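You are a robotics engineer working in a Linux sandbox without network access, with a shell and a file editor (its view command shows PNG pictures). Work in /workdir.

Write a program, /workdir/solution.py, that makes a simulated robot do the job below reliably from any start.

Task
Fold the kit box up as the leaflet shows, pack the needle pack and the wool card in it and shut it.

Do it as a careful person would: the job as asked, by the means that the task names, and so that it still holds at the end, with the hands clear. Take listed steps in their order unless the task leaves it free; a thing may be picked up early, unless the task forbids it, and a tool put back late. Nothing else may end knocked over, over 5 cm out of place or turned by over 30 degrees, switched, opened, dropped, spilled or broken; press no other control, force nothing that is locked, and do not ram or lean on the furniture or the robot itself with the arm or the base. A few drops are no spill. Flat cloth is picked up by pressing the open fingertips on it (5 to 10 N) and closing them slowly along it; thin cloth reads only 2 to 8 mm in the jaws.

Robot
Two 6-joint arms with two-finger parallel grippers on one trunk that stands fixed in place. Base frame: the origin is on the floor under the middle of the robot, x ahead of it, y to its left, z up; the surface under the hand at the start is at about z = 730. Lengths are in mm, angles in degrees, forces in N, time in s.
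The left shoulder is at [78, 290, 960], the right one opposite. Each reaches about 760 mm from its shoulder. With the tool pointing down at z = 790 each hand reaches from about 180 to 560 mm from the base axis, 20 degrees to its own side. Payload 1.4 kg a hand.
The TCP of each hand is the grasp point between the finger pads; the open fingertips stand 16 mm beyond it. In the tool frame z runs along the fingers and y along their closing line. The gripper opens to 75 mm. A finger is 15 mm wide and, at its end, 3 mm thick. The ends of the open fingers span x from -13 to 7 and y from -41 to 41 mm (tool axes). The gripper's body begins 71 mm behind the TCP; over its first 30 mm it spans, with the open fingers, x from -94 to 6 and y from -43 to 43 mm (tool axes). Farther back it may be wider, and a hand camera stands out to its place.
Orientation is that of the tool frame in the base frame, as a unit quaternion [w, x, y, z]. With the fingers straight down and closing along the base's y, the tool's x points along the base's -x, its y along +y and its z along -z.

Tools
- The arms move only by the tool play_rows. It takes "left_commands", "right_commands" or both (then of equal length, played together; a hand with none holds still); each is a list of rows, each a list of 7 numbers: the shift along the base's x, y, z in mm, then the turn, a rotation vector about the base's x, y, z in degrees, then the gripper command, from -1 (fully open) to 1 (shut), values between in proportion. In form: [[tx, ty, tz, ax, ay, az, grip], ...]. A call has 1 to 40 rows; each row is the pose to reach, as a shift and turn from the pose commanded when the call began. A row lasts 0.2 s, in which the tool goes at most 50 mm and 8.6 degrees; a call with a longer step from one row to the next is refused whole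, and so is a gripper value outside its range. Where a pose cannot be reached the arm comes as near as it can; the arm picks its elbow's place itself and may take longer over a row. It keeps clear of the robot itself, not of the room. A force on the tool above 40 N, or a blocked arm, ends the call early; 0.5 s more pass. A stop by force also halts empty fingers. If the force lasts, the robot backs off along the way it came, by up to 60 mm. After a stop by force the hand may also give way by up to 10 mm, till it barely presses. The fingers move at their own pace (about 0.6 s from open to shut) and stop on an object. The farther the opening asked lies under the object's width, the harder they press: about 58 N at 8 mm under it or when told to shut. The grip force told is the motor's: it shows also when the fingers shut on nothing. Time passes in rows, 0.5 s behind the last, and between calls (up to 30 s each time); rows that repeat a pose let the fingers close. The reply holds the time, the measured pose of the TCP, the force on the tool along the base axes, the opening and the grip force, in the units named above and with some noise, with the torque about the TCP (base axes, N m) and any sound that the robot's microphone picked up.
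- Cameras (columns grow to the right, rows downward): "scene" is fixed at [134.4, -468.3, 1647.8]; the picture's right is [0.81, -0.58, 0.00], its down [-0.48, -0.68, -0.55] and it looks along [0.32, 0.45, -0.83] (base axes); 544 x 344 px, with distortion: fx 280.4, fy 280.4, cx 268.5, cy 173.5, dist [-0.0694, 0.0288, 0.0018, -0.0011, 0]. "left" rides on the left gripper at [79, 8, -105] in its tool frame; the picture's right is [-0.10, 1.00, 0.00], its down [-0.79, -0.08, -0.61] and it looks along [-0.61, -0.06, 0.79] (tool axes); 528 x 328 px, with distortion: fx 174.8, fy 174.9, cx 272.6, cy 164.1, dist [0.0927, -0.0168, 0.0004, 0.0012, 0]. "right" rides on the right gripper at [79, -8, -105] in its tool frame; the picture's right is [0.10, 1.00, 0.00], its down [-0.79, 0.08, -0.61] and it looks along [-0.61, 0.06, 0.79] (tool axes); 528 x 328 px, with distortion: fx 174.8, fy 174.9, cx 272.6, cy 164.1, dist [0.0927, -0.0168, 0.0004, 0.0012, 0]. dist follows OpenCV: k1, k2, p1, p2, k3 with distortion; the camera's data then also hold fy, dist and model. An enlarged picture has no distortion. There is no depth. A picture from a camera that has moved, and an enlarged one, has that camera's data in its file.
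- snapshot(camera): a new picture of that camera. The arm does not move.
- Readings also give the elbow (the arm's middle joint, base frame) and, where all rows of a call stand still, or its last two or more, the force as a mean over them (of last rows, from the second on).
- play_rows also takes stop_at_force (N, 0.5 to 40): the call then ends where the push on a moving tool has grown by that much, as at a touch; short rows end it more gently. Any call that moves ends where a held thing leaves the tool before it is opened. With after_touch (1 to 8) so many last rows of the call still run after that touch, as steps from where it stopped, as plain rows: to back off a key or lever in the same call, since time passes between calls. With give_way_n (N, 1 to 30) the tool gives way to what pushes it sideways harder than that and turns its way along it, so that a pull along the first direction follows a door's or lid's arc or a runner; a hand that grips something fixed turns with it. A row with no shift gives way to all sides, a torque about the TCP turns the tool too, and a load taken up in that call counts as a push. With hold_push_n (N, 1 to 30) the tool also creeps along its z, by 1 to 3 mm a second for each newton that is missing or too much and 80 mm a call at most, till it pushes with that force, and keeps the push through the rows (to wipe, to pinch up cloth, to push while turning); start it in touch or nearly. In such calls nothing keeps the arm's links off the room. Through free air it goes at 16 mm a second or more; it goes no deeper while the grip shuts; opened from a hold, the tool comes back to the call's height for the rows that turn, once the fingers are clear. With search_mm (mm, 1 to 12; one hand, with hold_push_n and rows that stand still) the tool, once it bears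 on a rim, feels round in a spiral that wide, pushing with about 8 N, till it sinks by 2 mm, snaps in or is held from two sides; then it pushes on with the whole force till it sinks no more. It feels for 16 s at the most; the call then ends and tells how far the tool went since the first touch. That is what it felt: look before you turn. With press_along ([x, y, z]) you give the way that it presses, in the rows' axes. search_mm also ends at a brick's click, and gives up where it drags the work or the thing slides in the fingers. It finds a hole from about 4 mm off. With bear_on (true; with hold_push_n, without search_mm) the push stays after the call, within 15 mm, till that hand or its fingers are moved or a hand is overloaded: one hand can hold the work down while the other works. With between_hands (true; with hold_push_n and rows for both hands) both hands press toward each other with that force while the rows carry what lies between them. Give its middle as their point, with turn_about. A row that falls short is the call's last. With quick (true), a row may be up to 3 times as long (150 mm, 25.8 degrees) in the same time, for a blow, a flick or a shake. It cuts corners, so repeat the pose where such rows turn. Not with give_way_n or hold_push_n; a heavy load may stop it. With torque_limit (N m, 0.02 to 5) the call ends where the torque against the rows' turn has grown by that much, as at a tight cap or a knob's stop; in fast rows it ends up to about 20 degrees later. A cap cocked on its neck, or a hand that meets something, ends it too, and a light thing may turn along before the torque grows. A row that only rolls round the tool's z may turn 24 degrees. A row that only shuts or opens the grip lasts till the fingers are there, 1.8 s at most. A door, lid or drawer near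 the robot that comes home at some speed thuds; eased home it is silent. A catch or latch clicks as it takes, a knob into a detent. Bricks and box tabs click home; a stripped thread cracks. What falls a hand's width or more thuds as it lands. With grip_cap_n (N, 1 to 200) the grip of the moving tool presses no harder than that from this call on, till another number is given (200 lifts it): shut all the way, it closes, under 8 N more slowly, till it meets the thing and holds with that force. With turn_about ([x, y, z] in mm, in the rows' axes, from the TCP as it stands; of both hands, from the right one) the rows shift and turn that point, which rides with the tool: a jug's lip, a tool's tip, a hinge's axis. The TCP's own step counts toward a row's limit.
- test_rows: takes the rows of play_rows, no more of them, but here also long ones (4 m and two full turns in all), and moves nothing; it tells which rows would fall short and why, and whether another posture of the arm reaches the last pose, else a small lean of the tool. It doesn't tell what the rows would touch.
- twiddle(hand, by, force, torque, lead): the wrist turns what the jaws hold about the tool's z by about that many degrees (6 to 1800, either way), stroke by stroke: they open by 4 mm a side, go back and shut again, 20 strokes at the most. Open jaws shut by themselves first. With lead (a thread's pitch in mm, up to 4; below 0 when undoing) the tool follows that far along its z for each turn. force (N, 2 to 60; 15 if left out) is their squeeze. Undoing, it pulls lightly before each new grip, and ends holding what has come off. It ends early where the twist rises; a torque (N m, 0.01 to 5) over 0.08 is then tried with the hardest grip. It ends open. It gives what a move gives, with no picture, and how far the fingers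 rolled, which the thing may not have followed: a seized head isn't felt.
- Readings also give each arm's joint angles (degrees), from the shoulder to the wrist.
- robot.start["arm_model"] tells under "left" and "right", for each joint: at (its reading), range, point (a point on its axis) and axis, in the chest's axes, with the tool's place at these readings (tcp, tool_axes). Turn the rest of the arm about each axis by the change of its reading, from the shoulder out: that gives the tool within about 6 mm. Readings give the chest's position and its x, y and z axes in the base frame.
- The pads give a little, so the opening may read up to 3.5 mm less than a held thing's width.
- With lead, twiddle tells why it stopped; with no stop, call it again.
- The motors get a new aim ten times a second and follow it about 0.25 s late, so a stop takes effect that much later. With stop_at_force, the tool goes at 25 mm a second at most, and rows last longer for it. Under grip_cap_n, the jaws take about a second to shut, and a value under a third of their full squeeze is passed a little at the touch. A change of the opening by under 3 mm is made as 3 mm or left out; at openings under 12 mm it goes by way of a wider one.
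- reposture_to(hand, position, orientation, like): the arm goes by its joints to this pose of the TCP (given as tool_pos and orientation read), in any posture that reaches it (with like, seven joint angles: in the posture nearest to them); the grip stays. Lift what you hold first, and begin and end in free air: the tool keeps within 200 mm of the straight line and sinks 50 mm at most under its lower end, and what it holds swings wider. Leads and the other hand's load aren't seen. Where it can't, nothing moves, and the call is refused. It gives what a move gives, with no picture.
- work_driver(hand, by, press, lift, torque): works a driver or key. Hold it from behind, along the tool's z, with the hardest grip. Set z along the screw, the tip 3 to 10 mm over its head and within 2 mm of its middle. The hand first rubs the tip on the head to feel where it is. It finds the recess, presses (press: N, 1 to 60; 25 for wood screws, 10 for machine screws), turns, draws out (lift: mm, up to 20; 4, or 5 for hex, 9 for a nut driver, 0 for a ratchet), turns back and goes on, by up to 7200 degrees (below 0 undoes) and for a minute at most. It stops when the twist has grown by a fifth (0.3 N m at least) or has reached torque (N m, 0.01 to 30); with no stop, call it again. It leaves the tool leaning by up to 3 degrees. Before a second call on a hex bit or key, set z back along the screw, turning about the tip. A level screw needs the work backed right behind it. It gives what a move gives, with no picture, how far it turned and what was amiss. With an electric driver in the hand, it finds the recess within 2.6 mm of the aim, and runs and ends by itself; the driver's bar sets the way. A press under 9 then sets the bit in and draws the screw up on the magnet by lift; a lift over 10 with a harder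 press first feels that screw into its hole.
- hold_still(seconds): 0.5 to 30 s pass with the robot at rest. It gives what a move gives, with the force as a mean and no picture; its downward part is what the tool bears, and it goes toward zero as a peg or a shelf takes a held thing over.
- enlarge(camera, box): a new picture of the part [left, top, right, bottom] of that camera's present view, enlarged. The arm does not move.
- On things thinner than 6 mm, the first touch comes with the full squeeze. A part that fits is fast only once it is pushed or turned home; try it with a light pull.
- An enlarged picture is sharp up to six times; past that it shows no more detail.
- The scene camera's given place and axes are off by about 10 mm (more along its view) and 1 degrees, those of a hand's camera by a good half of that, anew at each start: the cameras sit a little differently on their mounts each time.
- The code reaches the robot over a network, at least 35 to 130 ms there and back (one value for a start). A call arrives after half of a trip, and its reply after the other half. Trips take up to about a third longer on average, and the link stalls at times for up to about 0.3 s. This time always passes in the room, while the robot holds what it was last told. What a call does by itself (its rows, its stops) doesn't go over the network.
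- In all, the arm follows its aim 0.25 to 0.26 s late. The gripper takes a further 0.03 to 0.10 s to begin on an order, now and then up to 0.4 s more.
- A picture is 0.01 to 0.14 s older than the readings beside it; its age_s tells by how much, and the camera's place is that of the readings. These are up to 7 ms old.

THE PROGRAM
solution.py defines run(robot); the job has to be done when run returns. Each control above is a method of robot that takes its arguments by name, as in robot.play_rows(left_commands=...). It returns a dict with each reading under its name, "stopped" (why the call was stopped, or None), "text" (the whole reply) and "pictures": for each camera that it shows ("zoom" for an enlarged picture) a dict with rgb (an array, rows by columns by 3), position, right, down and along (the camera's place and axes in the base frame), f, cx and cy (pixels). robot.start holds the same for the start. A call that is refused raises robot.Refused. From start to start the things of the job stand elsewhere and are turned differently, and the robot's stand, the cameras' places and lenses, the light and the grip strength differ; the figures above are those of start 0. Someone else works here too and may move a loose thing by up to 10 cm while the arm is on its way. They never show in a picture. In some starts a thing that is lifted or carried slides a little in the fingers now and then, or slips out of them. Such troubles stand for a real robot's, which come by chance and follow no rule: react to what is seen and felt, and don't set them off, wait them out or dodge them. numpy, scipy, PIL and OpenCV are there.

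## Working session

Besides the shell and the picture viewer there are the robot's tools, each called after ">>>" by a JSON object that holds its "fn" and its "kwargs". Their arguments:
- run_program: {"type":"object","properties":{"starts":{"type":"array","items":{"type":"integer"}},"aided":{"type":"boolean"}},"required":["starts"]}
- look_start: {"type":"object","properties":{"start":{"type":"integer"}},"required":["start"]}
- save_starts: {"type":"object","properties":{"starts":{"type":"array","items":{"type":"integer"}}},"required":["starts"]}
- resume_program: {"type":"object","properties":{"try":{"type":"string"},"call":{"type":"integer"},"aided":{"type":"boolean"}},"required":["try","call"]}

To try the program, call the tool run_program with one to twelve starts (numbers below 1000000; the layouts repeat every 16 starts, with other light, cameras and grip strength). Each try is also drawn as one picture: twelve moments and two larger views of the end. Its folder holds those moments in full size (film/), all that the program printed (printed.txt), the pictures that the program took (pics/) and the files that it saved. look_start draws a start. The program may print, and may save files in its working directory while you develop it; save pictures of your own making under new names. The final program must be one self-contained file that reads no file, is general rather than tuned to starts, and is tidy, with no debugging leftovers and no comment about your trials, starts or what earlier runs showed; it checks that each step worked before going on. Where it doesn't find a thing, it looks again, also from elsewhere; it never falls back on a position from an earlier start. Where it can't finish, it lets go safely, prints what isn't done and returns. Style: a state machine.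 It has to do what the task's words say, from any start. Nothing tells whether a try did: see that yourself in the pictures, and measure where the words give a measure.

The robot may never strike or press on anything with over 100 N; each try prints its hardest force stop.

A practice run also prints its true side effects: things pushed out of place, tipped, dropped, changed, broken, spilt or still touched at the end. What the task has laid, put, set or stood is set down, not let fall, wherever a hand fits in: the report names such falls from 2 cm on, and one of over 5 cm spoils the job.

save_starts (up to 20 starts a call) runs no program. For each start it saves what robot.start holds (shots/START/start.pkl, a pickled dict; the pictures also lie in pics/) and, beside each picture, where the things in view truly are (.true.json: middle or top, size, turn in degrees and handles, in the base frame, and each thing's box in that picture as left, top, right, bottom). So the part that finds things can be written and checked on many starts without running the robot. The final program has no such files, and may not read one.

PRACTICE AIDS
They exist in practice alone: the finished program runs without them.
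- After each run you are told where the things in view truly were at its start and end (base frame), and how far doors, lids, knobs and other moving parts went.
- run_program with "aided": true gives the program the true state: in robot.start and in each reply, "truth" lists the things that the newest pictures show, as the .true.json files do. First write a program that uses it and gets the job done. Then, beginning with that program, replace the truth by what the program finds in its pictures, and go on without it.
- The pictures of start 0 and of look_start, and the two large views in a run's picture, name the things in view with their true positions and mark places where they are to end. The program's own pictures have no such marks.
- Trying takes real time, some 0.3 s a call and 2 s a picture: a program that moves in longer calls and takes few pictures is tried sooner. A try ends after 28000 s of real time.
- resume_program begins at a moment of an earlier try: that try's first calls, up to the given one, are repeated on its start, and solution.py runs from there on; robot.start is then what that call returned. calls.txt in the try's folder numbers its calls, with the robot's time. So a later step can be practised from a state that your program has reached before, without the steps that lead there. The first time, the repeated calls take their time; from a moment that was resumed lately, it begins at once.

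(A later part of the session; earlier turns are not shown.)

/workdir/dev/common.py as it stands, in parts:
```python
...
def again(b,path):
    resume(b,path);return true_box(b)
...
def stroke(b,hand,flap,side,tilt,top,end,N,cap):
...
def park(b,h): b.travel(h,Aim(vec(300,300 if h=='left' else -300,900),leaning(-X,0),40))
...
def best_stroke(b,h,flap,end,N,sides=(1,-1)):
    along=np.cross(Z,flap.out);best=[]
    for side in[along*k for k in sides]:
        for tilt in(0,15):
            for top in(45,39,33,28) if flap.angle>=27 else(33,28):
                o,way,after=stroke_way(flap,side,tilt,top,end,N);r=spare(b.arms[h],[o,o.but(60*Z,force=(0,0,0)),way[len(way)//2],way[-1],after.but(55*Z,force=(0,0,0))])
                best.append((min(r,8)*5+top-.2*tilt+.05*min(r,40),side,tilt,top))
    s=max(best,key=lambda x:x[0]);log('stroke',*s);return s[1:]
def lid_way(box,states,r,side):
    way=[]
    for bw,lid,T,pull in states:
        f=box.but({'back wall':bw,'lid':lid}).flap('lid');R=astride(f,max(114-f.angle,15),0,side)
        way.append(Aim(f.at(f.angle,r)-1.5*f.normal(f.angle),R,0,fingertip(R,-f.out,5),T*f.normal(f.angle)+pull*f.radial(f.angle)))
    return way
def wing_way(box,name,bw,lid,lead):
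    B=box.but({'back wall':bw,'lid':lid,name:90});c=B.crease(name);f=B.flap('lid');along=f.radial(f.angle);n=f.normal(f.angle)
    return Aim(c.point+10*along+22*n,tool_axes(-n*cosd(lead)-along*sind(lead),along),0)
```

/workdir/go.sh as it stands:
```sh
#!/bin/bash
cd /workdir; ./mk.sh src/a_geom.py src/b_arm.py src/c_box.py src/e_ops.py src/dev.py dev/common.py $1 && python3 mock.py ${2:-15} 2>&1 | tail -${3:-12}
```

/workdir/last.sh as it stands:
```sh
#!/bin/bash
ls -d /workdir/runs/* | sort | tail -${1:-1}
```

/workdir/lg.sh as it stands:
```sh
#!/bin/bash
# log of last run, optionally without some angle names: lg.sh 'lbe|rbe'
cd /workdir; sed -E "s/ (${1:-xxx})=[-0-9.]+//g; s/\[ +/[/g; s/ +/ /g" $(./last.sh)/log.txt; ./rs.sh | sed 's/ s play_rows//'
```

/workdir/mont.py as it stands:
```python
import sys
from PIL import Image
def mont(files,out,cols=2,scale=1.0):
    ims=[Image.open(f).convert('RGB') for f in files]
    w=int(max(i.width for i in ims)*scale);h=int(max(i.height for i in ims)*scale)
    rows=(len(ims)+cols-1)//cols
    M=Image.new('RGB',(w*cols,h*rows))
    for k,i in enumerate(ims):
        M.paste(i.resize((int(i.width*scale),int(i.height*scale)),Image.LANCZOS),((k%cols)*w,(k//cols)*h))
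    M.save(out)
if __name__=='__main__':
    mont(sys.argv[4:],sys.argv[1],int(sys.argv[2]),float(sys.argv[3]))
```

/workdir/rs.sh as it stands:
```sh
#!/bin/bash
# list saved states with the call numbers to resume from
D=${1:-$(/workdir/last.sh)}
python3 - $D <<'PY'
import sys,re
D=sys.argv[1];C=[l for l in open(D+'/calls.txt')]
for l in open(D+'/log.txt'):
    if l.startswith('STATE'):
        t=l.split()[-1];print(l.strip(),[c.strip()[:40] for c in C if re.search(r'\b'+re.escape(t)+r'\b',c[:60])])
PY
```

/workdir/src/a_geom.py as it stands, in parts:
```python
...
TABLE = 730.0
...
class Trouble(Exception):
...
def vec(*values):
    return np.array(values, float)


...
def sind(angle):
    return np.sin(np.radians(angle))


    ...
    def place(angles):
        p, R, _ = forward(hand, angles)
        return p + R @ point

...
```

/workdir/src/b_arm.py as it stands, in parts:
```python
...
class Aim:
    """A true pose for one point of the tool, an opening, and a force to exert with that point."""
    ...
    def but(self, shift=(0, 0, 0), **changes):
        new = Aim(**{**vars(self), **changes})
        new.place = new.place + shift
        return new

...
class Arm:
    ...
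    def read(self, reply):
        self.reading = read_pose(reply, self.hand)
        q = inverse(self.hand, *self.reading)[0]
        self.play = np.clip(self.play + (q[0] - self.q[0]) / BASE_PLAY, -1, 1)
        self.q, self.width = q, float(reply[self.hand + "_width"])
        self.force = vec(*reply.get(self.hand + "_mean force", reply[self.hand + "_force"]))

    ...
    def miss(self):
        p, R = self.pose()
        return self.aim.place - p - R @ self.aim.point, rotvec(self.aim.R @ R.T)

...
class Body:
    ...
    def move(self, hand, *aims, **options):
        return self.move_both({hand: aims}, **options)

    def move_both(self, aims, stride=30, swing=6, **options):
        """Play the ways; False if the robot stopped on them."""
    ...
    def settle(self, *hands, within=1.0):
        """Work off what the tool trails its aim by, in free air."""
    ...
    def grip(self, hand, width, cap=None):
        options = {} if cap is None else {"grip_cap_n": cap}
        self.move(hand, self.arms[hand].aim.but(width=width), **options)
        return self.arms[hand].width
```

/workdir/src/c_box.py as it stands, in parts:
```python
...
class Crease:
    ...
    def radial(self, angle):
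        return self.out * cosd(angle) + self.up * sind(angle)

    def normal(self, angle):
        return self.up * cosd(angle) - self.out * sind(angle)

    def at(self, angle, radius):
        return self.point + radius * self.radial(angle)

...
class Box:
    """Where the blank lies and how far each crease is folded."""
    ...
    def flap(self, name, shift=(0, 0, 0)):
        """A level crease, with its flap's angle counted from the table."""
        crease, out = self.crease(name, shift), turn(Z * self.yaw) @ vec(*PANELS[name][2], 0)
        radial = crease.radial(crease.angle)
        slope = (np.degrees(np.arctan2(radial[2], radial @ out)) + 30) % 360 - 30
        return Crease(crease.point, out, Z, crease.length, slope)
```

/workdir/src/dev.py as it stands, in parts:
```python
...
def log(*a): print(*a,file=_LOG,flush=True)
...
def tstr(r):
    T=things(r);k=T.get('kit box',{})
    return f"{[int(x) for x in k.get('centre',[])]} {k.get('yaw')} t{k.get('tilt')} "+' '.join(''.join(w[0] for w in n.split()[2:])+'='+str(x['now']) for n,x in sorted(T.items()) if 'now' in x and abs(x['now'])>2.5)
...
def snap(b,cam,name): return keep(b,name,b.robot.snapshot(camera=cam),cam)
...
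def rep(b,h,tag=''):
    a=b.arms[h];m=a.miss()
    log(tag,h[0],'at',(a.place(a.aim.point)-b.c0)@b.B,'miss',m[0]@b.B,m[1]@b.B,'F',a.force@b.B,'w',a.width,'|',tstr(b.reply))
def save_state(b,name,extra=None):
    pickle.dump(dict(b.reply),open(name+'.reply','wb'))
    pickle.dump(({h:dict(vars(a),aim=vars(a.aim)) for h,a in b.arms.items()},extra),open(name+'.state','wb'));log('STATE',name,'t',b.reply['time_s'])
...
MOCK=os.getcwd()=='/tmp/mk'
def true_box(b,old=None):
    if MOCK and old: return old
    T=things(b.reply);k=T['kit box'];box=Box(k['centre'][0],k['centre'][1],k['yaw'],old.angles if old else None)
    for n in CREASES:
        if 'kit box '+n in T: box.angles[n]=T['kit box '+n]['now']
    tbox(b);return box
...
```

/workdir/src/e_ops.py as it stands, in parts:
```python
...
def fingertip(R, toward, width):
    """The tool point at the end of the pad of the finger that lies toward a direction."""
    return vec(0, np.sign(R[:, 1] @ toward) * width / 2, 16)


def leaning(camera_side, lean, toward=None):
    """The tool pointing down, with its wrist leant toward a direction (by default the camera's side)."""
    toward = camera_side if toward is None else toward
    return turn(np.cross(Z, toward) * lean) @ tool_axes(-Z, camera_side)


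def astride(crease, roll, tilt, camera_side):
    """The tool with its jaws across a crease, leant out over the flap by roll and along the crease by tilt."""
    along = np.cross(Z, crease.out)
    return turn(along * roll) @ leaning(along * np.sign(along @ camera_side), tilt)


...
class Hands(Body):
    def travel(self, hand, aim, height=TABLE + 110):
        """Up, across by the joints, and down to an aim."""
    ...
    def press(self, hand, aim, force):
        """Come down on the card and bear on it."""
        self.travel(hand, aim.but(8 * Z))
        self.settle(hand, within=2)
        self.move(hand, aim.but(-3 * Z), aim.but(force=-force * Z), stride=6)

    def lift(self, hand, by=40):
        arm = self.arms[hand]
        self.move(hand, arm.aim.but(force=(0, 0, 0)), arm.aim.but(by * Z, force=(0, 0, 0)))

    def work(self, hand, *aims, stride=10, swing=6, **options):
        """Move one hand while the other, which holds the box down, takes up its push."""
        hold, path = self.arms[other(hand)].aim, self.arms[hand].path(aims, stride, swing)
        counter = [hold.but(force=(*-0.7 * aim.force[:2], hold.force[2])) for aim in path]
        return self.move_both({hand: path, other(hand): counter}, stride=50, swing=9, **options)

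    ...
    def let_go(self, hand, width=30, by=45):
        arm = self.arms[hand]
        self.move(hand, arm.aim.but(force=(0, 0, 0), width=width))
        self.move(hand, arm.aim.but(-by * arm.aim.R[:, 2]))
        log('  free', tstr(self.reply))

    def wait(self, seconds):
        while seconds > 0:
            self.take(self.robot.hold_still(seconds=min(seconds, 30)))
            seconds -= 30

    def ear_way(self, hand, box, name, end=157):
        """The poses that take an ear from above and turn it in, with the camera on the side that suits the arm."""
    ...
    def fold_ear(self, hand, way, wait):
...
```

>>> {"fn": "resume_program", "kwargs": {"try": "059_start15", "call": 695, "aided": true}}

```text
start 15: the program ran to its end; ended at 1153 s after 28 calls; force stops 0; side effects: kit box lid is still touched; picture: runs/060_start15/film.png
truly, at the start (base frame, mm): kit box middle [443.0, 50.0, 731.0], turned -23.0 degrees; needle pack middle [490.0, -221.0, 740.0], turned -45.0 degrees; kit box inside top [443.0, 52.0, 733.0], turned -23.0 degrees; wool card middle [515.0, 435.0, 739.0], turned -1.0 degrees; kit box left back ear middle [379.0, 187.0, 731.0], turned to 0.0 degrees (shut 90.0, open 0.0); kit box left lid wing middle [427.0, 276.0, 731.0], turned to 0.0 degrees (shut 90.0, open 0.0); kit box back wall middle [482.0, 144.0, 731.0], turned to -0.0 degrees (shut 90.0, open 0.0); kit box left side middle [339.0, 93.0, 731.0], turned to -0.0 degrees (shut 90.0, open 0.0); kit box lid middle [520.0, 234.0, 731.0], turned to 0.0 degrees (shut 90.0, open 0.0); kit box left front ear middle [300.0, -1.0, 731.0], turned to -0.0 degrees (shut 90.0, open 0.0); kit box inner wall middle [381.0, -97.0, 731.0], turned to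 -0.0 degrees (shut 90.0, open 0.0); kit box wall top middle [392.0, -71.0, 731.0], turned to -0.0 degrees (shut 90.0, open 0.0); kit box front wall middle [403.0, -44.0, 731.0], turned to -0.0 degrees (shut 90.0, open 0.0); kit box lid flap middle [556.0, 319.0, 731.0], turned to 0.0 degrees (shut 90.0, open 0.0); kit box right back ear middle [585.0, 100.0, 731.0], turned to 0.0 degrees (shut 90.0, open 0.0); kit box right lid wing middle [615.0, 197.0, 731.0], turned to 0.0 degrees (shut 90.0, open 0.0)
truly, at the end (base frame, mm): kit box middle [405.0, -67.0, 731.0], turned -4.0 degrees; needle pack middle [489.0, -231.0, 740.0], turned -39.0 degrees; kit box inside top [405.0, -66.0, 733.0], turned -4.0 degrees; wool card middle [515.0, 435.0, 739.0], turned -1.0 degrees; kit box lid middle [410.0, 0.0, 840.0], turned to 56.7 degrees (shut 90.0, open 0.0); kit box lid flap middle [406.0, -50.0, 889.0], turned to 100.1 degrees (shut 90.0, open 0.0); kit box wall top middle [400.0, -141.0, 783.0], turned to 81.9 degrees (shut 90.0, open 0.0); kit box right lid wing middle [491.0, -25.0, 833.0], turned to 88.4 degrees (shut 90.0, open 0.0); kit box left lid wing middle [326.0, -13.0, 833.0], turned to 90.1 degrees (shut 90.0, open 0.0); kit box inner wall middle [400.0, -137.0, 758.0], turned to 97.2 degrees (shut 90.0, open 0.0); kit box back wall middle [411.0, 21.0, 754.0], turned to 61.3 degrees (shut 90.0, open 0.0); kit box front wall middle [399.0, -144.0, 757.0], turned to 89.5 degrees (shut 90.0, open 0.0); kit box right front ear middle [457.0, -145.0, 757.0], turned to 89.6 degrees (shut 90.0, open 0.0); kit box right back ear middle [468.0, 2.0, 757.0], turned to 88.8 degrees (shut 90.0, open 0.0); kit box left back ear middle [352.0, 10.0, 757.0],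 turned to 89.1 degrees (shut 90.0, open 0.0); kit box right side middle [491.0, -73.0, 757.0], turned to 89.9 degrees (shut 90.0, open 0.0)
truly, parts that move: kit box left back ear turns from 90 (shut) to 0 (open) degrees: 0 at the start, 0 to 157 on the way, 89.1 at the end; kit box left lid wing turns from 90 (shut) to 0 (open) degrees: 0 at the start, 0 to 163.2 on the way, 90.1 at the end; kit box back wall turns from 90 (shut) to 0 (open) degrees: -0 at the start, -0.7 to 90.6 on the way, 61.3 at the end; kit box left side turns from 90 (shut) to 0 (open) degrees: -0 at the start, -0 to 89.6 on the way, 89.3 at the end; kit box lid turns from 90 (shut) to 0 (open) degrees: 0 at the start, -1.2 to 94.6 on the way, 56.7 at the end; kit box left front ear turns from 90 (shut) to 0 (open) degrees: -0 at the start, -0 to 89.6 on the way, 89.6 at the end; kit box inner wall turns from 90 (shut) to 0 (open) degrees: -0 at the start, -0 to 98.4 on the way, 97.2 at the end; kit box wall top turns from 90 (shut) to 0 (open) degrees: -0 at the start, -0 to 81.9 on the way, 81.9 at the end
```

```bash
cd /workdir && ./lg.sh 'lfe|rfe|fw|wt|iw|ls|rs'; d=$(./last.sh); python3 mont.py v/a.png 2 1.2 $d/r5.png $d/r8.png $d/r10.png $d/r12.png
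```

```text
[22, 39, 52, 40, 39, 39, 39, 40, 40, 41, 41, 42, 42]
(48, 0) l at [-1. 133.4 63.5] miss [1. 0.4 -0.6] [0.4 -0.2 -0. ] F [0.9 -0.2 -2. ] w 0.0 | [404, -58, 731] -4.0 t0 bw=43.1 lbe=90.4 llw=90.1 lf=100.4 rbe=92.6 rlw=88.3
(62, 3) l at [1. 111. 82.] miss [-1. 4.7 -6.2] [1.6 0.3 -0.4] F [-0. 0.2 -0.6] w 0.0 | [405, -60, 732] -5.0 t0 bw=57.6 lbe=90.4 llw=90.1 lf=100.4 rbe=92.6 rlw=88.3
(76, 6) l at [0.3 83.1 91.6] miss [-0.3 11.8 -8.1] [2.8 0.6 -0.6] F [-0.6 0.7 -1.3] w 0.0 | [405, -60, 732] -5.0 t0 bw=72.5 lbe=90.4 llw=90.1 l=3.9 lf=100.4 rbe=92.6 rlw=88.3
(87, 10) l at [2.3 57.8 93.4] miss [-2.3 18.8 -8.1] [4.4 1.4 -0.7] F [-1.8 1.4 -0.8] w 0.0 | [406, -60, 732] -5.0 t0 bw=85.7 lbe=90.4 llw=90.1 l=5.9 lf=100.4 rbe=92.6 rlw=88.3
(89, 25) l at [2.3 46.9 91.5] miss [-2.3 18.4 -8.3] [3.9 1.2 -0.6] F [-2.4 2.8 0.3] w 0.0 | [406, -60, 731] -5.0 t0 bw=90.5 lbe=90.4 llw=90.1 l=8.8 lf=100.4 rbe=92.6 rlw=88.3
(89, 38) l at [3.2 41.8 90.5] miss [-3.2 17. -10.7] [3.9 1.3 -0.6] F [-3.3 3.5 2.8] w 0.0 | [407, -60, 731] -6.0 t0 bw=90.6 lbe=91.6 llw=90.1 l=14.5 lf=100.4 rbe=92.6 rlw=88.3
STATE half t 1129.3
(89, 50) l at [2.7 35.8 86.6] miss [-2.7 17.7 -11.3] [4. 1.6 -0.5] F [-0.7 3.3 1.9] w 0.0 | [407, -60, 731] -6.0 t0 bw=90.6 lbe=91.9 llw=90.1 l=24.3 lf=100.4 rbe=92.6 rlw=88.3
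(89, 60) l at [2.3 32.4 80. ] miss [-2.3 17.5 -9.2] [3.9 1.3 -0.8] F [-2.6 3.7 3.8] w 0.0 | [407, -60, 731] -6.0 t0 bw=90.6 lbe=91.9 llw=90.1 l=34.3 lf=100.4 rbe=92.6 rlw=88.3
(89, 68) l at [2.6 29.9 75.5] miss [-2.6 17.7 -8.7] [3.9 1.2 -0.5] F [-0.2 2.1 3.2] w 0.0 | [407, -60, 731] -6.0 t0 bw=90.6 lbe=91.9 llw=90.1 l=43.1 lf=100.4 rbe=92.6 rlw=88.3
(89, 74) l at [2. 27.8 70.2] miss [-2. 18.4 -6.6] [3.8 1.1 -0.8] F [-1.5 2.1 4.6] w 0.0 | [407, -60, 731] -6.0 t0 bw=90.6 lbe=91.9 llw=90.1 l=52.0 lf=100.4 rbe=92.6 rlw=88.3
(89, 80) l at [1.9 27.5 66.7] miss [-1.9 17.8 -6.4] [3.6 1. -0.7] F [0.7 1. 5.2] w 0.0 | [407, -60, 731] -6.0 t0 bw=90.6 lbe=91.9 llw=90.1 l=58.2 lf=100.4 rbe=92.6 rlw=88.3
(89, 86) l at [1.5 27.7 59.2] miss [-1.5 16.9 -2.3] [3.4 1. -0.7] F [1.4 -0.7 5.2] w 0.0 | [407, -60, 731] -6.0 t0 bw=90.5 lbe=91.9 llw=90.1 l=72.6 lf=100.4 rbe=92.6 rlw=88.3
(89, 90) l at [0.9 28.8 51.8] miss [-0.9 15.7 2.8] [2.7 0.9 -1. ] F [0.3 -0.6 6.2] w 0.0 | [407, -60, 731] -6.0 t0 bw=88.3 lbe=91.9 llw=90.1 l=92.4 lf=100.2 rbe=92.6 rlw=88.3
shut l at [0.8 28.8 51.6] miss [-0.8 15.6 3. ] [2.7 0.9 -1. ] F [0.4 -0.2 5.4] w 0.0 | [407, -60, 731] -6.0 t0 bw=88.3 lbe=91.9 llw=90.1 l=93.1 lf=100.1 rbe=92.6 rlw=88.3
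STATE pressed t 1141.0
[405, -67, 731] -4.0 t0 bw=61.7 lbe=89.1 llw=90.1 l=56.7 lf=100.1 rbe=88.8 rlw=88.4
[405, -67, 731] -4.0 t0 bw=61.3 lbe=89.1 llw=90.1 l=56.7 lf=100.1 rbe=88.8 rlw=88.4
STATE half t 1129.3 ['707 1129.3', '708 1129.3 s snapshot']
STATE pressed t 1141.0 ['720 1141.0']
```

View /workdir/v/a.png

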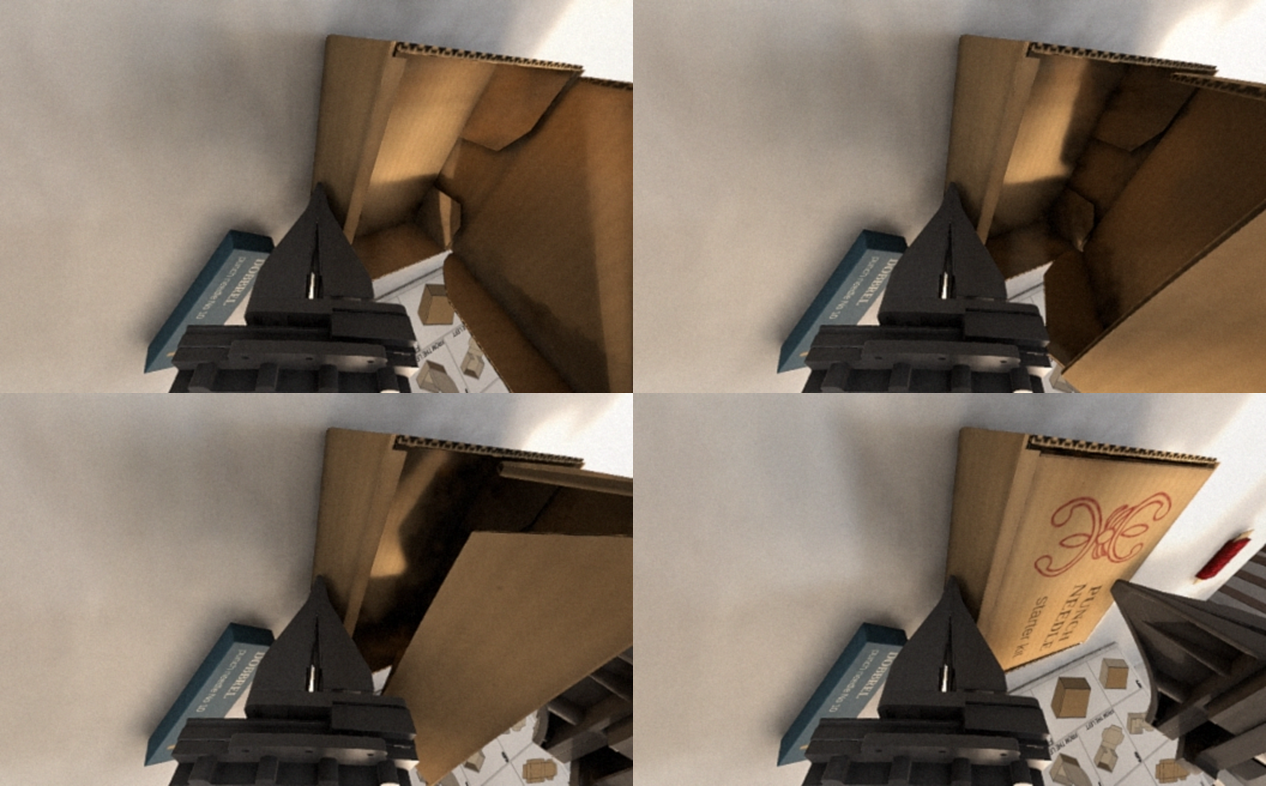

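```bash
cd /workdir && cat dev/e37.py dev/e38.py; sed -E "s/ (lfe|rfe|fw|wt|iw|ls|rs)=[-0-9.]+//g; s/\[ +/[/g; s/ +/ /g" runs/057_start15/log.txt | grep -E 'free|STATE' ; cat rs.sh mk.sh
```

```text
def run(robot):
    b=Hands(robot);box=again(b,'054_start15/placed');h='left'
    if MOCK: box=Box(400,-40,0,box.angles)
    for name,sh,end,goal,at in(('right lid wing',0*Y,158,86,None),('left lid wing',0*Y,158,86,(415,-30,0)),('lid flap',-15*X,170,97,None)):
        if at:
            park(b,h);box=shift(b,box,'right','left side',at,0)
            if MOCK: box=Box(*at,box.angles)
        if name!='lid flap': park(b,'right')
        else: save_state(b,'wings')
        for k in range(6):
            box=true_box(b,box)
            if MOCK: box.angles[name]=(0,15,38,80,100,100)[k]
            a=box.angles[name];N=22 if a<27 else 25
            if a>goal: break
            f=box.flap(name,sh);stroke(b,h,f,*best_stroke(b,h,f,end,N),end,N,12 if a<27 else 20)
    save_state(b,'winged')
def run(robot):
    b=Hands(robot);box=again(b,'057_start15/winged');h='left';o='right';name='left lid wing';side=-box.away
    if MOCK: box=Box(407,-36,0,box.angles)
    for k in range(4):
        box=true_box(b,box)
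        if MOCK: box.angles.update({name:(24,38,90,90)[k],'lid flap':97})
        a=box.angles[name];N=22 if a<27 else 25
        if a>86: break
        f=box.flap(name,-10*Y);stroke(b,h,f,*best_stroke(b,h,f,158,N),158,N,12 if a<27 else 20)
    save_state(b,'winged');box=true_box(b,box);sh=-15*box.away
    up=lid_way(box,((22,0,0,0),(90,8,0,0)),130,side)
    b.press(o,Aim(box.place(0,-10,3),leaning(side,20,-box.back),0),12)
    f=box.flap('lid flap',sh);d=b.seize(h,f,side,18,f.angle,90,20)
    for A in((8,16,24),(32,40,48)):
        b.move(h,*[b.along_flap(box.but({'back wall':a,'lid':6}).flap('lid flap',sh),side,18,90+.6*a,d) for a in A]);rep(b,h,'lift')
    b.wait(1);b.move(h,*[b.along_flap(box.but({'back wall':a}).flap('lid flap',sh),side,18,90+.6*a,d) for a in(36,26)]);b.let_go(h,36,40)
    box=true_box(b,box)
    if MOCK: box.angles['back wall']=24
    bw,lid=box.angles['back wall'],box.angles['lid'];R=astride(box.flap('lid'),42,0,side);way=[]
    for a in np.linspace(bw,91,8):
        f=box.but({'back wall':a,'lid':lid+min(9,(a-bw)/3)}).flap('lid',sh);n=f.normal(f.angle)
        way.append(Aim(f.at(f.angle,143)-1.5*n+15*(R[:,2] if f.angle<48 else -f.radial(f.angle)),R,46,fingertip(R,box.back,46),(a-bw)/50*n))
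    b.travel(h,way[0].but(25*box.back),TABLE+150);b.settle(h,within=2);b.work(h,*way,stride=25);b.wait(4);rep(b,h,'upright')
    b.work(h,*[w.but(force=w.force*.3) for w in way[:1:-1]],stride=25);b.move(h,b.arms[h].aim.but(40*box.back,force=(0,0,0)));b.lift(o,90);log(tstr(b.reply));save_state(b,'open')
    zoomat(b,box.place(0,50,50),170,'z0')
 free [395, -42, 732] 1.0 t0 lbe=79.5 rbe=83.6 rlw=6.9
 free [394, -43, 732] 3.0 t0 lbe=79.5 rbe=83.5 rlw=16.1
 free [388, -45, 732] 5.0 t0 lbe=79.5 rbe=83.5 rlw=23.9
 free [381, -48, 732] 7.0 t0 lbe=79.5 rbe=83.5 rlw=33.6
 free [381, -48, 732] 7.0 t0 lbe=79.5 rbe=83.5 rlw=90.6
 free [414, -31, 731] -1.0 t0 lbe=79.5 rbe=83.5
 free [412, -31, 732] 0.0 t0 lbe=79.5 rbe=83.5 rlw=90.6
 free [411, -31, 732] 0.0 t0 lbe=79.5 llw=3.4 rbe=83.5 rlw=90.5
 free [409, -31, 732] 0.0 t0 lbe=79.5 llw=3.4 rbe=83.5 rlw=90.5
 free [408, -31, 732] 0.0 t0 lbe=79.5 llw=9.9 rbe=83.5 rlw=90.5
 free [407, -32, 732] 0.0 t0 lbe=79.5 llw=12.7 rbe=83.4 rlw=90.5
 free [406, -32, 732] -1.0 t0 lbe=79.5 llw=24.2 rbe=83.4 rlw=90.4
STATE wings t 806.5
 free [407, -34, 732] -1.0 t0 lbe=79.5 llw=24.2 lf=17.3 rbe=83.3 rlw=90.4
 free [407, -37, 732] 0.0 t0 lbe=79.5 llw=24.2 lf=31.8 rbe=83.2 rlw=90.4
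 free [407, -37, 731] 0.0 t0 lbe=79.5 llw=24.1 lf=89.5 rbe=83.2 rlw=88.5
 free [407, -36, 732] 0.0 t0 lbe=79.5 llw=24.1 lf=97.1 rbe=83.2 rlw=88.5
STATE winged t 877.9
#!/bin/bash
# list saved states with the call numbers to resume from
D=${1:-$(/workdir/last.sh)}
python3 - $D <<'PY'
import sys,re
D=sys.argv[1];C=[l for l in open(D+'/calls.txt')]
for l in open(D+'/log.txt'):
    if l.startswith('STATE'):
        t=l.split()[-1];print(l.strip(),[c.strip()[:40] for c in C if re.search(r'\b'+re.escape(t)+r'\b',c[:60])])
PY
#!/bin/bash
cd /workdir; cat "$@" > solution.py; python3 -m py_compile solution.py
```

```bash
cd /workdir && cat >> dev/common.py <<'E'
def fold(b,box,h,name,sh,end,goal,sides=(1,-1),mock=(0,15,38,100)):
    for k in range(7):
        box=true_box(b,box)
        if MOCK: box.angles[name]=mock[k]
        a=box.angles[name];N=22 if a<27 else 25
        if a>goal: break
        f=box.flap(name,sh);side,tilt,top=best_stroke(b,h,f,end,N,sides);stroke(b,h,f,side,tilt,min(top,end-95),end,N,12 if a<27 else 20)
    return box
def raise_back(b,box,h,o):
    side=-box.away;box=true_box(b,box);sh=-15*box.away
    b.press(o,Aim(box.place(0,-10,3),leaning(side,20,-box.back),0),12)
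    name='left lid wing';way=[wing_way(box,name,a,min(a/2,8),22) for a in np.linspace(0,44,8)]
    b.travel(h,way[0].but(-32*way[0].R[:,2],width=26),TABLE+70);b.settle(h,within=2);b.move(h,way[0].but(width=26));b.grip(h,0,cap=30)
    b.move(h,*way);b.wait(2);rep(b,h,'lift')
    b.move(h,*way[6:2:-1]);b.let_go(h,22,45)
    box=true_box(b,box)
    if MOCK: box.angles['back wall']=22
    bw,lid=box.angles['back wall'],box.angles['lid'];R=astride(box.flap('lid'),48,0,side);way=[]
    for a in np.linspace(bw,91,8):
        f=box.but({'back wall':a,'lid':lid+min(9,(a-bw)/3)}).flap('lid',sh);n=f.normal(f.angle);slope=max(62,f.angle)
        way.append(Aim(f.at(f.angle,143)-1.5*n-20*f.radial(slope),R,0,fingertip(R,-box.back,6),min((a-bw)/20,1.3)*n-np.clip((55-f.angle)/10,0,2)*f.radial(f.angle)))
    b.travel(h,way[0].but(25*box.back,force=(0,0,0)),TABLE+150);b.settle(h,within=2);b.work(h,*way,stride=25);b.wait(4);rep(b,h,'upright')
    b.work(h,*[w.but(force=w.force*.3) for w in way[:1:-1]],stride=25);b.move(h,b.arms[h].aim.but(40*box.back,force=(0,0,0)));b.lift(o,90);log(tstr(b.reply))
    return true_box(b,box)
def cup(box,lean,w,depth,force=(0,0,0),out=0):
    R=leaning(-box.away,lean,-box.back);return Aim(box.place(0,-78-out,54-depth),R,w,fingertip(R,-box.back,w),force)
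def close(b,box,h,o,r=48):
    side=-box.away;back=box.back
    def lid(*st): return lid_way(box,st,r,side)
    def both(a,c,**k): b.move_both({h:[a],o:[c.but(force=(1.2*back-12*Z)-vec(*a.force[:2],0)*.8)]},stride=12,**k);rep(b,h);rep(b,o)
    first=lid((46,0,0,0))[0]
    b.travel(h,first.but(30*back),TABLE+90)
    b.travel(o,cup(box,25,28,-12,out=8),TABLE+90);b.settle(o,h,within=1.5);b.move(o,cup(box,25,28,13,out=8),stride=12);b.move(o,cup(box,25,15,12,out=.5))
    b.move(o,cup(box,42,14,9));b.move(o,cup(box,42,14,9,1.2*back-12*Z));rep(b,o,'cup');snap(b,o,'r0')
    c=cup(box,42,14,9)
    b.move(h,first)
    for st in((62,3,.8,0),(76,7,1.5,0),(88,12,2.2,0),(90,25,2.3,.6),(90,38,2.4,1.2),(90,50,2.7,1.3),(90,62,3.1,1.3)): both(lid(st)[0],c)
    snap(b,o,'r1');save_state(b,'half')
    both(lid((90,63,3.5,2))[0],cup(box,32,14,9));both(lid((90,65,5,2.5))[0],cup(box,24,13,9));snap(b,o,'r2')
    both(lid((90,72,8,2.5))[0],cup(box,24,13,9));both(lid((90,79,10,2))[0],cup(box,25,13,9));snap(b,o,'r3')
    a=lid((90,80,7,0))[0];b.move_both({h:[a],o:[cup(box,45,13,8,-2*Z)]});rep(b,h,'tilted');c=b.arms[o].aim
    b.move(o,c.but(-35*c.R[:,2],force=(0,0,0)));rep(b,h,'out');snap(b,o,'r4')
    b.move(h,lid((90,90,11,0))[0]);b.wait(2);rep(b,h,'shut');save_state(b,'pressed')
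    b.lift(h,50);b.wait(10);log(tstr(b.reply));snap(b,o,'r5')
E
cat > dev/e41.py <<'E'
def run(robot):
    b=Hands(robot);box=again(b,'057_start15/wings');h='left';o='right';side=-box.away
    if MOCK: box=Box(406,-32,-1,box.angles).but({'left side':89,'right side':89,'left back ear':80,'right back ear':83,'left lid wing':24})
    b.press(o,Aim(box.place(0,-71,55),leaning(side,20,-box.back),0),12)
    for n in('left back ear','right back ear'):
        box=true_box(b,box);b.fold_ear(h,b.ear_way(h,box,n),5)
    b.lift(o,50);park(b,o)
    box=fold(b,box,h,'left lid wing',-10*Y,167,86,(-1,),(24,38,100))
    box=fold(b,box,h,'lid flap',-15*X,128,60)
    save_state(b,'winged');box=raise_back(b,box,h,o);save_state(b,'open')
    if MOCK: box.angles['back wall']=42
    close(b,box,h,o)
E
./go.sh dev/e41.py 057_start15/wings
```

```text
call 28 line 885 arms gap -5
call 43 line 887 left low
call 101 line 888 left low
mock ok 157 calls
```

>>> {"fn": "resume_program", "kwargs": {"try": "057_start15", "call": 490, "aided": true}}

```text
start 15: the program ran to its end; ended at 1115 s after 214 calls; force stops 0; side effects: kit box front is still touched; kit box inner is still touched; kit box lid is still touched; kit box flap is still touched; picture: runs/061_start15/film.png
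truly, at the start (base frame, mm): kit box middle [443.0, 50.0, 731.0], turned -23.0 degrees; needle pack middle [490.0, -221.0, 740.0], turned -45.0 degrees; kit box inside top [443.0, 52.0, 733.0], turned -23.0 degrees; wool card middle [515.0, 435.0, 739.0], turned -1.0 degrees; kit box left back ear middle [379.0, 187.0, 731.0], turned to 0.0 degrees (shut 90.0, open 0.0); kit box left lid wing middle [427.0, 276.0, 731.0], turned to 0.0 degrees (shut 90.0, open 0.0); kit box back wall middle [482.0, 144.0, 731.0], turned to -0.0 degrees (shut 90.0, open 0.0); kit box left side middle [339.0, 93.0, 731.0], turned to -0.0 degrees (shut 90.0, open 0.0); kit box lid middle [520.0, 234.0, 731.0], turned to 0.0 degrees (shut 90.0, open 0.0); kit box left front ear middle [300.0, -1.0, 731.0], turned to -0.0 degrees (shut 90.0, open 0.0); kit box inner wall middle [381.0, -97.0, 731.0], turned to -0.0 degrees (shut 90.0, open 0.0); kit box wall top middle [392.0, -71.0, 731.0], turned to -0.0 degrees (shut 90.0, open 0.0); kit box front wall middle [403.0, -44.0, 731.0], turned to -0.0 degrees (shut 90.0, open 0.0); kit box lid flap middle [556.0, 319.0, 731.0], turned to 0.0 degrees (shut 90.0, open 0.0); kit box right back ear middle [585.0, 100.0, 731.0], turned to 0.0 degrees (shut 90.0, open 0.0); kit box right lid wing middle [615.0, 197.0, 731.0], turned to 0.0 degrees (shut 90.0, open 0.0)
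truly, at the end (base frame, mm): kit box middle [408.0, -72.0, 783.0], turned -4.0 degrees; needle pack middle [489.0, -231.0, 740.0], turned -39.0 degrees; kit box inside top [408.0, -71.0, 785.0], turned -4.0 degrees; wool card middle [515.0, 435.0, 739.0], turned -1.0 degrees; kit box wall top middle [403.0, -158.0, 807.0], turned to 92.8 degrees (shut 90.0, open 0.0); kit box front wall middle [403.0, -153.0, 783.0], turned to 89.3 degrees (shut 90.0, open 0.0); kit box inner wall middle [403.0, -146.0, 785.0], turned to 86.4 degrees (shut 90.0, open 0.0); kit box lid flap middle [404.0, -139.0, 800.0], turned to 107.5 degrees (shut 90.0, open 0.0); kit box back wall middle [413.0, -7.0, 833.0], turned to 87.1 degrees (shut 90.0, open 0.0); kit box lid middle [408.0, -83.0, 837.0], turned to 90.1 degrees (shut 90.0, open 0.0); kit box left front ear middle [346.0, -146.0, 784.0], turned to 89.6 degrees (shut 90.0, open 0.0); kit box right back ear middle [471.0, -15.0, 831.0], turned to 89.4 degrees (shut 90.0, open 0.0); kit box left back ear middle [355.0, -7.0, 831.0], turned to 89.4 degrees (shut 90.0, open 0.0); kit box right lid wing middle [490.0, -86.0, 817.0], turned to 87.9 degrees (shut 90.0, open 0.0); kit box left lid wing middle [325.0, -75.0, 818.0], turned to 87.9 degrees (shut 90.0, open 0.0); kit box right side middle [494.0, -86.0, 807.0], turned to 89.5 degrees (shut 90.0, open 0.0)
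truly, parts that move: kit box left back ear turns from 90 (shut) to 0 (open) degrees: 0 at the start, 0 to 156.7 on the way, 89.4 at the end; kit box left lid wing turns from 90 (shut) to 0 (open) degrees: 0 at the start, 0 to 165 on the way, 87.9 at the end; kit box back wall turns from 90 (shut) to 0 (open) degrees: -0 at the start, -1.1 to 90.6 on the way, 87.1 at the end; kit box left side turns from 90 (shut) to 0 (open) degrees: -0 at the start, -0 to 90.2 on the way, 89.5 at the end; kit box lid turns from 90 (shut) to 0 (open) degrees: 0 at the start, -1.1 to 90.2 on the way, 90.1 at the end; kit box left front ear turns from 90 (shut) to 0 (open) degrees: -0 at the start, -0 to 89.7 on the way, 89.6 at the end; kit box inner wall turns from 90 (shut) to 0 (open) degrees: -0 at the start, -0 to 98.6 on the way, 86.4 at the end; kit box wall top turns from 90 (shut) to 0 (open) degrees: -0 at the start, -0 to 92.9 on the way, 92.8 at the end
```

```bash
cd /workdir && ./lg.sh 'lfe|rfe|fw|ls|rs|lbe|rbe|rlw' | grep -vE '^(ear|stroke|held)' | cut -c1-190; d=$(./last.sh); python3 mont.py v/a.png 3 0.9 $d/r[0-5].png
```

```text
 free [407, -32, 731] -1.0 t0 iw=98.3 llw=24.1 wt=80.8
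 free [407, -32, 732] -1.0 t0 iw=98.0 llw=24.1 wt=81.1
 free [408, -33, 732] -2.0 t0 llw=28.4 wt=81.1
 free [410, -35, 732] -2.0 t0 llw=35.5 wt=81.1
 free [410, -35, 732] -2.0 t0 llw=38.3 wt=81.1
 free [413, -38, 731] -4.0 t0 iw=98.0 llw=40.1 wt=81.1
 free [412, -39, 731] -5.0 t0 llw=64.3 wt=81.1
 free [411, -39, 732] -5.0 t0 llw=86.6 wt=81.1
 free [412, -40, 732] -5.0 t0 iw=98.0 llw=86.6 lf=17.1 wt=81.1
 free [411, -44, 731] -4.0 t0 iw=97.9 llw=86.6 lf=30.0 wt=81.2
 free [411, -44, 731] -4.0 t0 iw=97.9 llw=86.6 lf=69.2 wt=81.2
STATE winged t 1024.6
lift l at [-83. 159.2 124.7] miss [1. -4.5 1.1] [0.1 -1. -1.1] F [-1.2 2.4 -1.1] w 2.3 | [411, -44, 731] -4.0 t0 bw=40.8 iw=97.9 llw=91.5 l=10.7 lf=69.2 wt=81.2
 free [411, -44, 731] -4.0 t0 bw=12.2 iw=97.9 llw=86.6 lf=69.1 wt=81.2
upright l at [-18.5 53.7 176.9] miss [3.5 4.4 -2.6] [1.3 0.2 0.5] F [-1.4 1.3 0.1] w 0.0 | [411, -44, 731] -4.0 t0 bw=90.5 iw=97.9 llw=86.6 l=9.8 lf=68.9 wt=81.2
[411, -44, 731] -4.0 t0 bw=41.5 iw=97.9 llw=86.6 lf=68.9 wt=81.2
STATE open t 1069.5
cup r at [-1.5 -78.7 36.6] miss [1.5 0.7 8.4] [0.8 0.6 -0.2] F [-0.4 -1. 12.5] w 14.9 | [411, -42, 734] -4.0 t2 bw=40.3 iw=97.3 llw=86.6 lf=68.9 wt=81.8
 l at [-1.6 120.6 88.1] miss [1.6 1.5 1.3] [1. -1. -0.7] F [-0.5 0.5 -1.2] w 0.0 | [411, -42, 735] -4.0 t2 bw=60.0 iw=97.3 llw=86.6 lf=68.9 wt=81.9
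 r at [-1.6 -78.7 36.6] miss [1.6 0.7 8.4] [0.8 0.6 -0.1] F [-1.1 -0.5 11.6] w 14.9 | [411, -42, 735] -4.0 t2 bw=60.0 iw=97.3 llw=86.6 lf=68.9 wt=81.9
 l at [-0.1 91.8 98. ] miss [0.1 4.4 0.4] [1.6 -0.6 -0.9] F [-1.1 0.4 -0.8] w 0.0 | [411, -42, 736] -4.0 t3 bw=77.5 iw=96.6 llw=86.6 lf=68.9 wt=82.5
 r at [-2.3 -78.2 36.9] miss [2.3 0.2 8.1] [0.6 0.5 -0.3] F [-0.6 0.3 11.4] w 14.9 | [411, -42, 736] -4.0 t3 bw=77.5 iw=96.6 llw=86.6 lf=68.9 wt=82.5
 l at [-0.1 66.4 99.7] miss [0.1 5. 0.3] [1.8 -0. -1.5] F [-2.9 2.8 -0.7] w 0.0 | [411, -42, 736] -4.0 t4 bw=90.5 iw=96.2 llw=86.6 l=6.9 lf=68.9 wt=82.9
 r at [-2.3 -78.2 36.9] miss [2.3 0.2 8.1] [0.6 0.5 -0.3] F [0.4 -1.1 10.8] w 14.9 | [411, -42, 736] -4.0 t4 bw=90.5 iw=96.2 llw=86.6 l=6.9 lf=68.9 wt=82.9
 l at [0.1 58.9 98.1] miss [-0.1 -1.3 -1.4] [0.4 -0.3 -1.8] F [1.1 3.5 1.8] w 0.0 | [411, -42, 736] -4.0 t4 bw=90.6 iw=96.2 llw=86.6 l=15.8 lf=68.9 wt=82.9
 r at [-2.4 -78.2 36.9] miss [2.4 0.2 8.1] [0.6 0.5 -0.3] F [-0.1 -3. 12.1] w 14.9 | [411, -42, 736] -4.0 t4 bw=90.6 iw=96.2 llw=86.6 l=15.8 lf=68.9 wt=82.9
 l at [0.5 49.1 93.8] miss [-0.5 -1. -2.6] [0.4 0.2 -1.6] F [0.4 3.4 1.7] w 0.0 | [411, -43, 736] -4.0 t4 bw=90.6 iw=96.1 llw=86.6 l=31.5 lf=68.9 wt=83.0
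 r at [-2.4 -78.2 36.9] miss [2.4 0.2 8.1] [0.6 0.5 -0.2] F [0.3 -3.6 12.3] w 14.9 | [411, -43, 736] -4.0 t4 bw=90.6 iw=96.1 llw=86.6 l=31.5 lf=68.9 wt=83.0
 l at [0. 40.3 84.3] miss [-0. 0.4 0.2] [0.6 0.2 -1.6] F [-3.7 4.4 2.1] w 0.0 | [411, -43, 736] -4.0 t3 bw=90.6 iw=96.1 llw=87.1 l=49.9 lf=68.9 wt=83.1
 r at [-2.4 -78.2 36.9] miss [2.4 0.2 8.1] [0.6 0.5 -0.2] F [-0.2 -1.6 12.6] w 14.9 | [411, -43, 736] -4.0 t3 bw=90.6 iw=96.1 llw=87.1 l=49.9 lf=68.9 wt=83.1
 l at [0.1 36.6 76.7] miss [-0.1 -1.7 -0.4] [0.4 0.1 -1.5] F [-1.9 5.2 3.9] w 0.0 | [411, -43, 735] -4.0 t3 bw=90.6 iw=96.1 llw=87.5 l=60.8 lf=68.6 wt=83.1
 r at [-2.4 -78.2 36.9] miss [2.4 0.2 8.1] [0.6 0.4 -0.3] F [1. -2.5 11.2] w 14.9 | [411, -43, 735] -4.0 t3 bw=90.6 iw=96.1 llw=87.5 l=60.8 lf=68.6 wt=83.1
STATE half t 1090.2
NOTE stopped in row 2 (right hand): the held thing left the tool; the commanded pose is now the measured one []
 l at [0.4 33.2 80. ] miss [-0.4 1.2 -4.3] [0.2 -0.1 -1.6] F [-0.6 5.2 6.1] w 0.0 | [411, -43, 735] -4.0 t3 bw=90.5 iw=87.8 llw=87.5 l=58.4 lf=83.1 wt=92.7
 r at [-1.8 -79.1 37.6] miss [1.8 1.1 7.4] [2.1 0.3 -0.2] F [-1.5 -0.4 7.9] w 12.2 | [411, -43, 735] -4.0 t3 bw=90.5 iw=87.8 llw=87.5 l=58.4 lf=83.1 wt=92.7
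 l at [1. 19.2 77.8] miss [-1. 14.4 -3.7] [1.9 0.9 -0.8] F [-0.3 2.8 4.9] w 0.0 | [410, -57, 732] -4.0 t1 bw=90.5 iw=87.2 llw=87.5 l=58.2 lf=102.3 wt=92.9
 r at [-4.8 -87.8 22.9] miss [4.8 9.8 22.1] [4.4 -0.1 -0.2] F [-0.1 -2.5 4.4] w 16.2 | [410, -57, 732] -4.0 t1 bw=90.5 iw=87.2 llw=87.5 l=58.2 lf=102.3 wt=92.9
 l at [0.5 14.9 68.4] miss [-0.5 16.4 0.3] [2. 0.8 -1. ] F [0. 4. 6.7] w 0.0 | [410, -57, 732] -4.0 t0 bw=90.5 iw=86.6 llw=87.7 l=69.8 lf=105.4 wt=92.9
 r at [-4.8 -87.8 23.2] miss [4.8 9.8 21.8] [5. 0. -0.3] F [0.7 -1.9 2.8] w 15.8 | [410, -57, 732] -4.0 t0 bw=90.5 iw=86.6 llw=87.7 l=69.8 lf=105.4 wt=92.9
 l at [-0.4 15.3 65.4] miss [0.4 14.4 -2.3] [2. 0.7 -1. ] F [1. 2.7 12.5] w 0.0 | [410, -57, 731] -4.0 t0 bw=90.5 iw=86.4 llw=87.7 l=71.0 lf=105.2 wt=92.8
 r at [-4.9 -87.5 22.9] miss [4.9 9.5 22.1] [5.9 0. -0.5] F [0. 1.3 5. ] w 16.2 | [410, -57, 731] -4.0 t0 bw=90.5 iw=86.4 llw=87.7 l=71.0 lf=105.2 wt=92.8
tilted l at [0.7 6.6 72.6] miss [-0.7 22.9 -10.3] [4.4 0.4 -1. ] F [-0.6 -0.9 13.6] w 0.0 | [411, -60, 745] -5.0 t10 bw=87.2 iw=86.3 llw=87.9 l=88.8 lf=108.0 wt=92.9
out l at [-0. -14. 76.9] miss [0. 43.5 -14.6] [7.9 1.1 -0.3] F [-2.4 -4. 10.9] w 0.0 | [406, -85, 749] -5.0 t10 bw=87.1 iw=86.3 llw=87.9 l=89.0 lf=107.4 wt=92.8
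shut l at [-1.7 -13.3 67.2] miss [1.7 41.8 -13.2] [7.8 0.7 -0.3] F [-0.9 -5.5 13. ] w 0.0 | [406, -89, 743] -5.0 t6 bw=87.2 iw=86.4 llw=87.9 l=89.8 lf=109.6 wt=92.8
STATE pressed t 1102.8
[408, -72, 783] -4.0 t19 bw=87.1 iw=86.4 llw=87.9 l=90.1 lf=107.5 wt=92.8
STATE winged t 1024.6 ['648 1024.6']
STATE open t 1069.5 ['669 1069.5']
STATE half t 1090.2 ['688 1090.2']
STATE pressed t 1102.8 ['701 1102.8 s hold_still']
```

View /workdir/v/a.png

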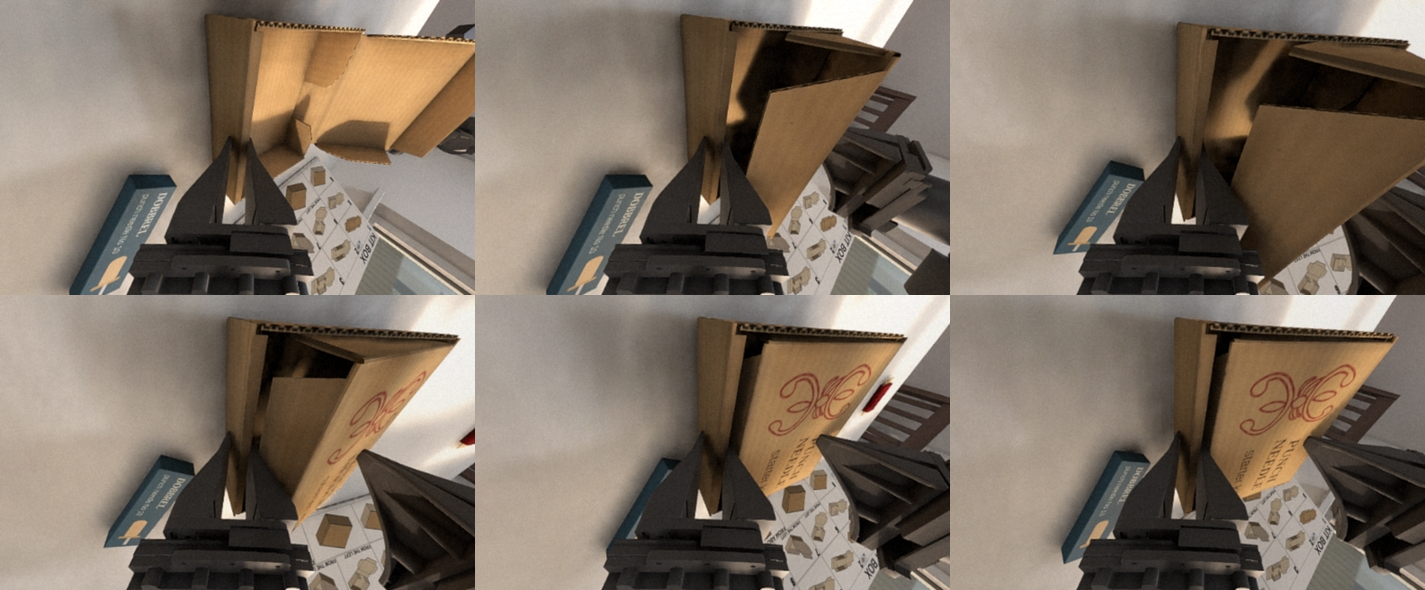

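```bash
cd /workdir && python3 - <<'E'
s=open('dev/common.py').read()
s=s[:s.index('def close(')]+'''def close(b,box,h,o,r=48,w=11):
    side=-box.away;back=box.back
    def lid(*st): return lid_way(box,st,r,side)
    def both(a,lean,V,**k):
        b.move_both({h:[a],o:[cup(box,lean,w,w*sind(lean),(1.2*back-V*Z)-vec(*a.force[:2],0)*.8)]},stride=12,**k);rep(b,h,str(lean));log('      r',b.arms[o].miss()[0]@b.B,b.arms[o].width)
    first=lid((46,0,0,0))[0]
    b.travel(h,first.but(30*back),TABLE+90)
    b.travel(o,cup(box,42,w,4.5,out=12),TABLE+90);b.settle(o,h,within=1.2);b.move(o,cup(box,42,w,4.5,out=-2.5),stride=8)
    b.move(o,cup(box,42,w,9,out=-2));b.move(o,cup(box,42,w,7.4,1.2*back-10*Z));rep(b,o,'cup');snap(b,o,'r0')
    b.move(h,first)
    for st in((62,3,.8,0),(88,12,2.2,0),(90,25,2.3,.6),(90,38,2.4,1.2),(90,50,2.7,1.3),(90,62,3.1,1.3)): both(lid(st)[0],42,10 if st[1]<45 else 7)
    snap(b,o,'r1');save_state(b,'half')
    both(lid((90,63,3.5,1.5))[0],32,5);both(lid((90,65,5,2))[0],23,5);snap(b,o,'r2')
    both(lid((90,72,8,2))[0],23,4);both(lid((90,79,10,1))[0],24,3);snap(b,o,'r3')
    both(lid((90,80,8,-1))[0],45,2);c=b.arms[o].aim
    b.move(o,c.but(-35*c.R[:,2],force=(0,0,0)));rep(b,h,'out');snap(b,o,'r4')
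    b.move(h,lid((90,90,11,0))[0]);b.wait(2);rep(b,h,'shut');save_state(b,'pressed')
    b.lift(h,50);b.wait(10);log(tstr(b.reply));snap(b,o,'r5')
'''
open('dev/common.py','w').write(s)
E
cat > dev/e42.py <<'E'
def run(robot):
    b=Hands(robot);box=again(b,'061_start15/open');h='left';o='right'
    if MOCK: box=Box(411,-44,-4,box.angles).but({'back wall':42})
    close(b,box,h,o)
E
./go.sh dev/e42.py 061_start15/open
```

```text
mock ok 24 calls
```

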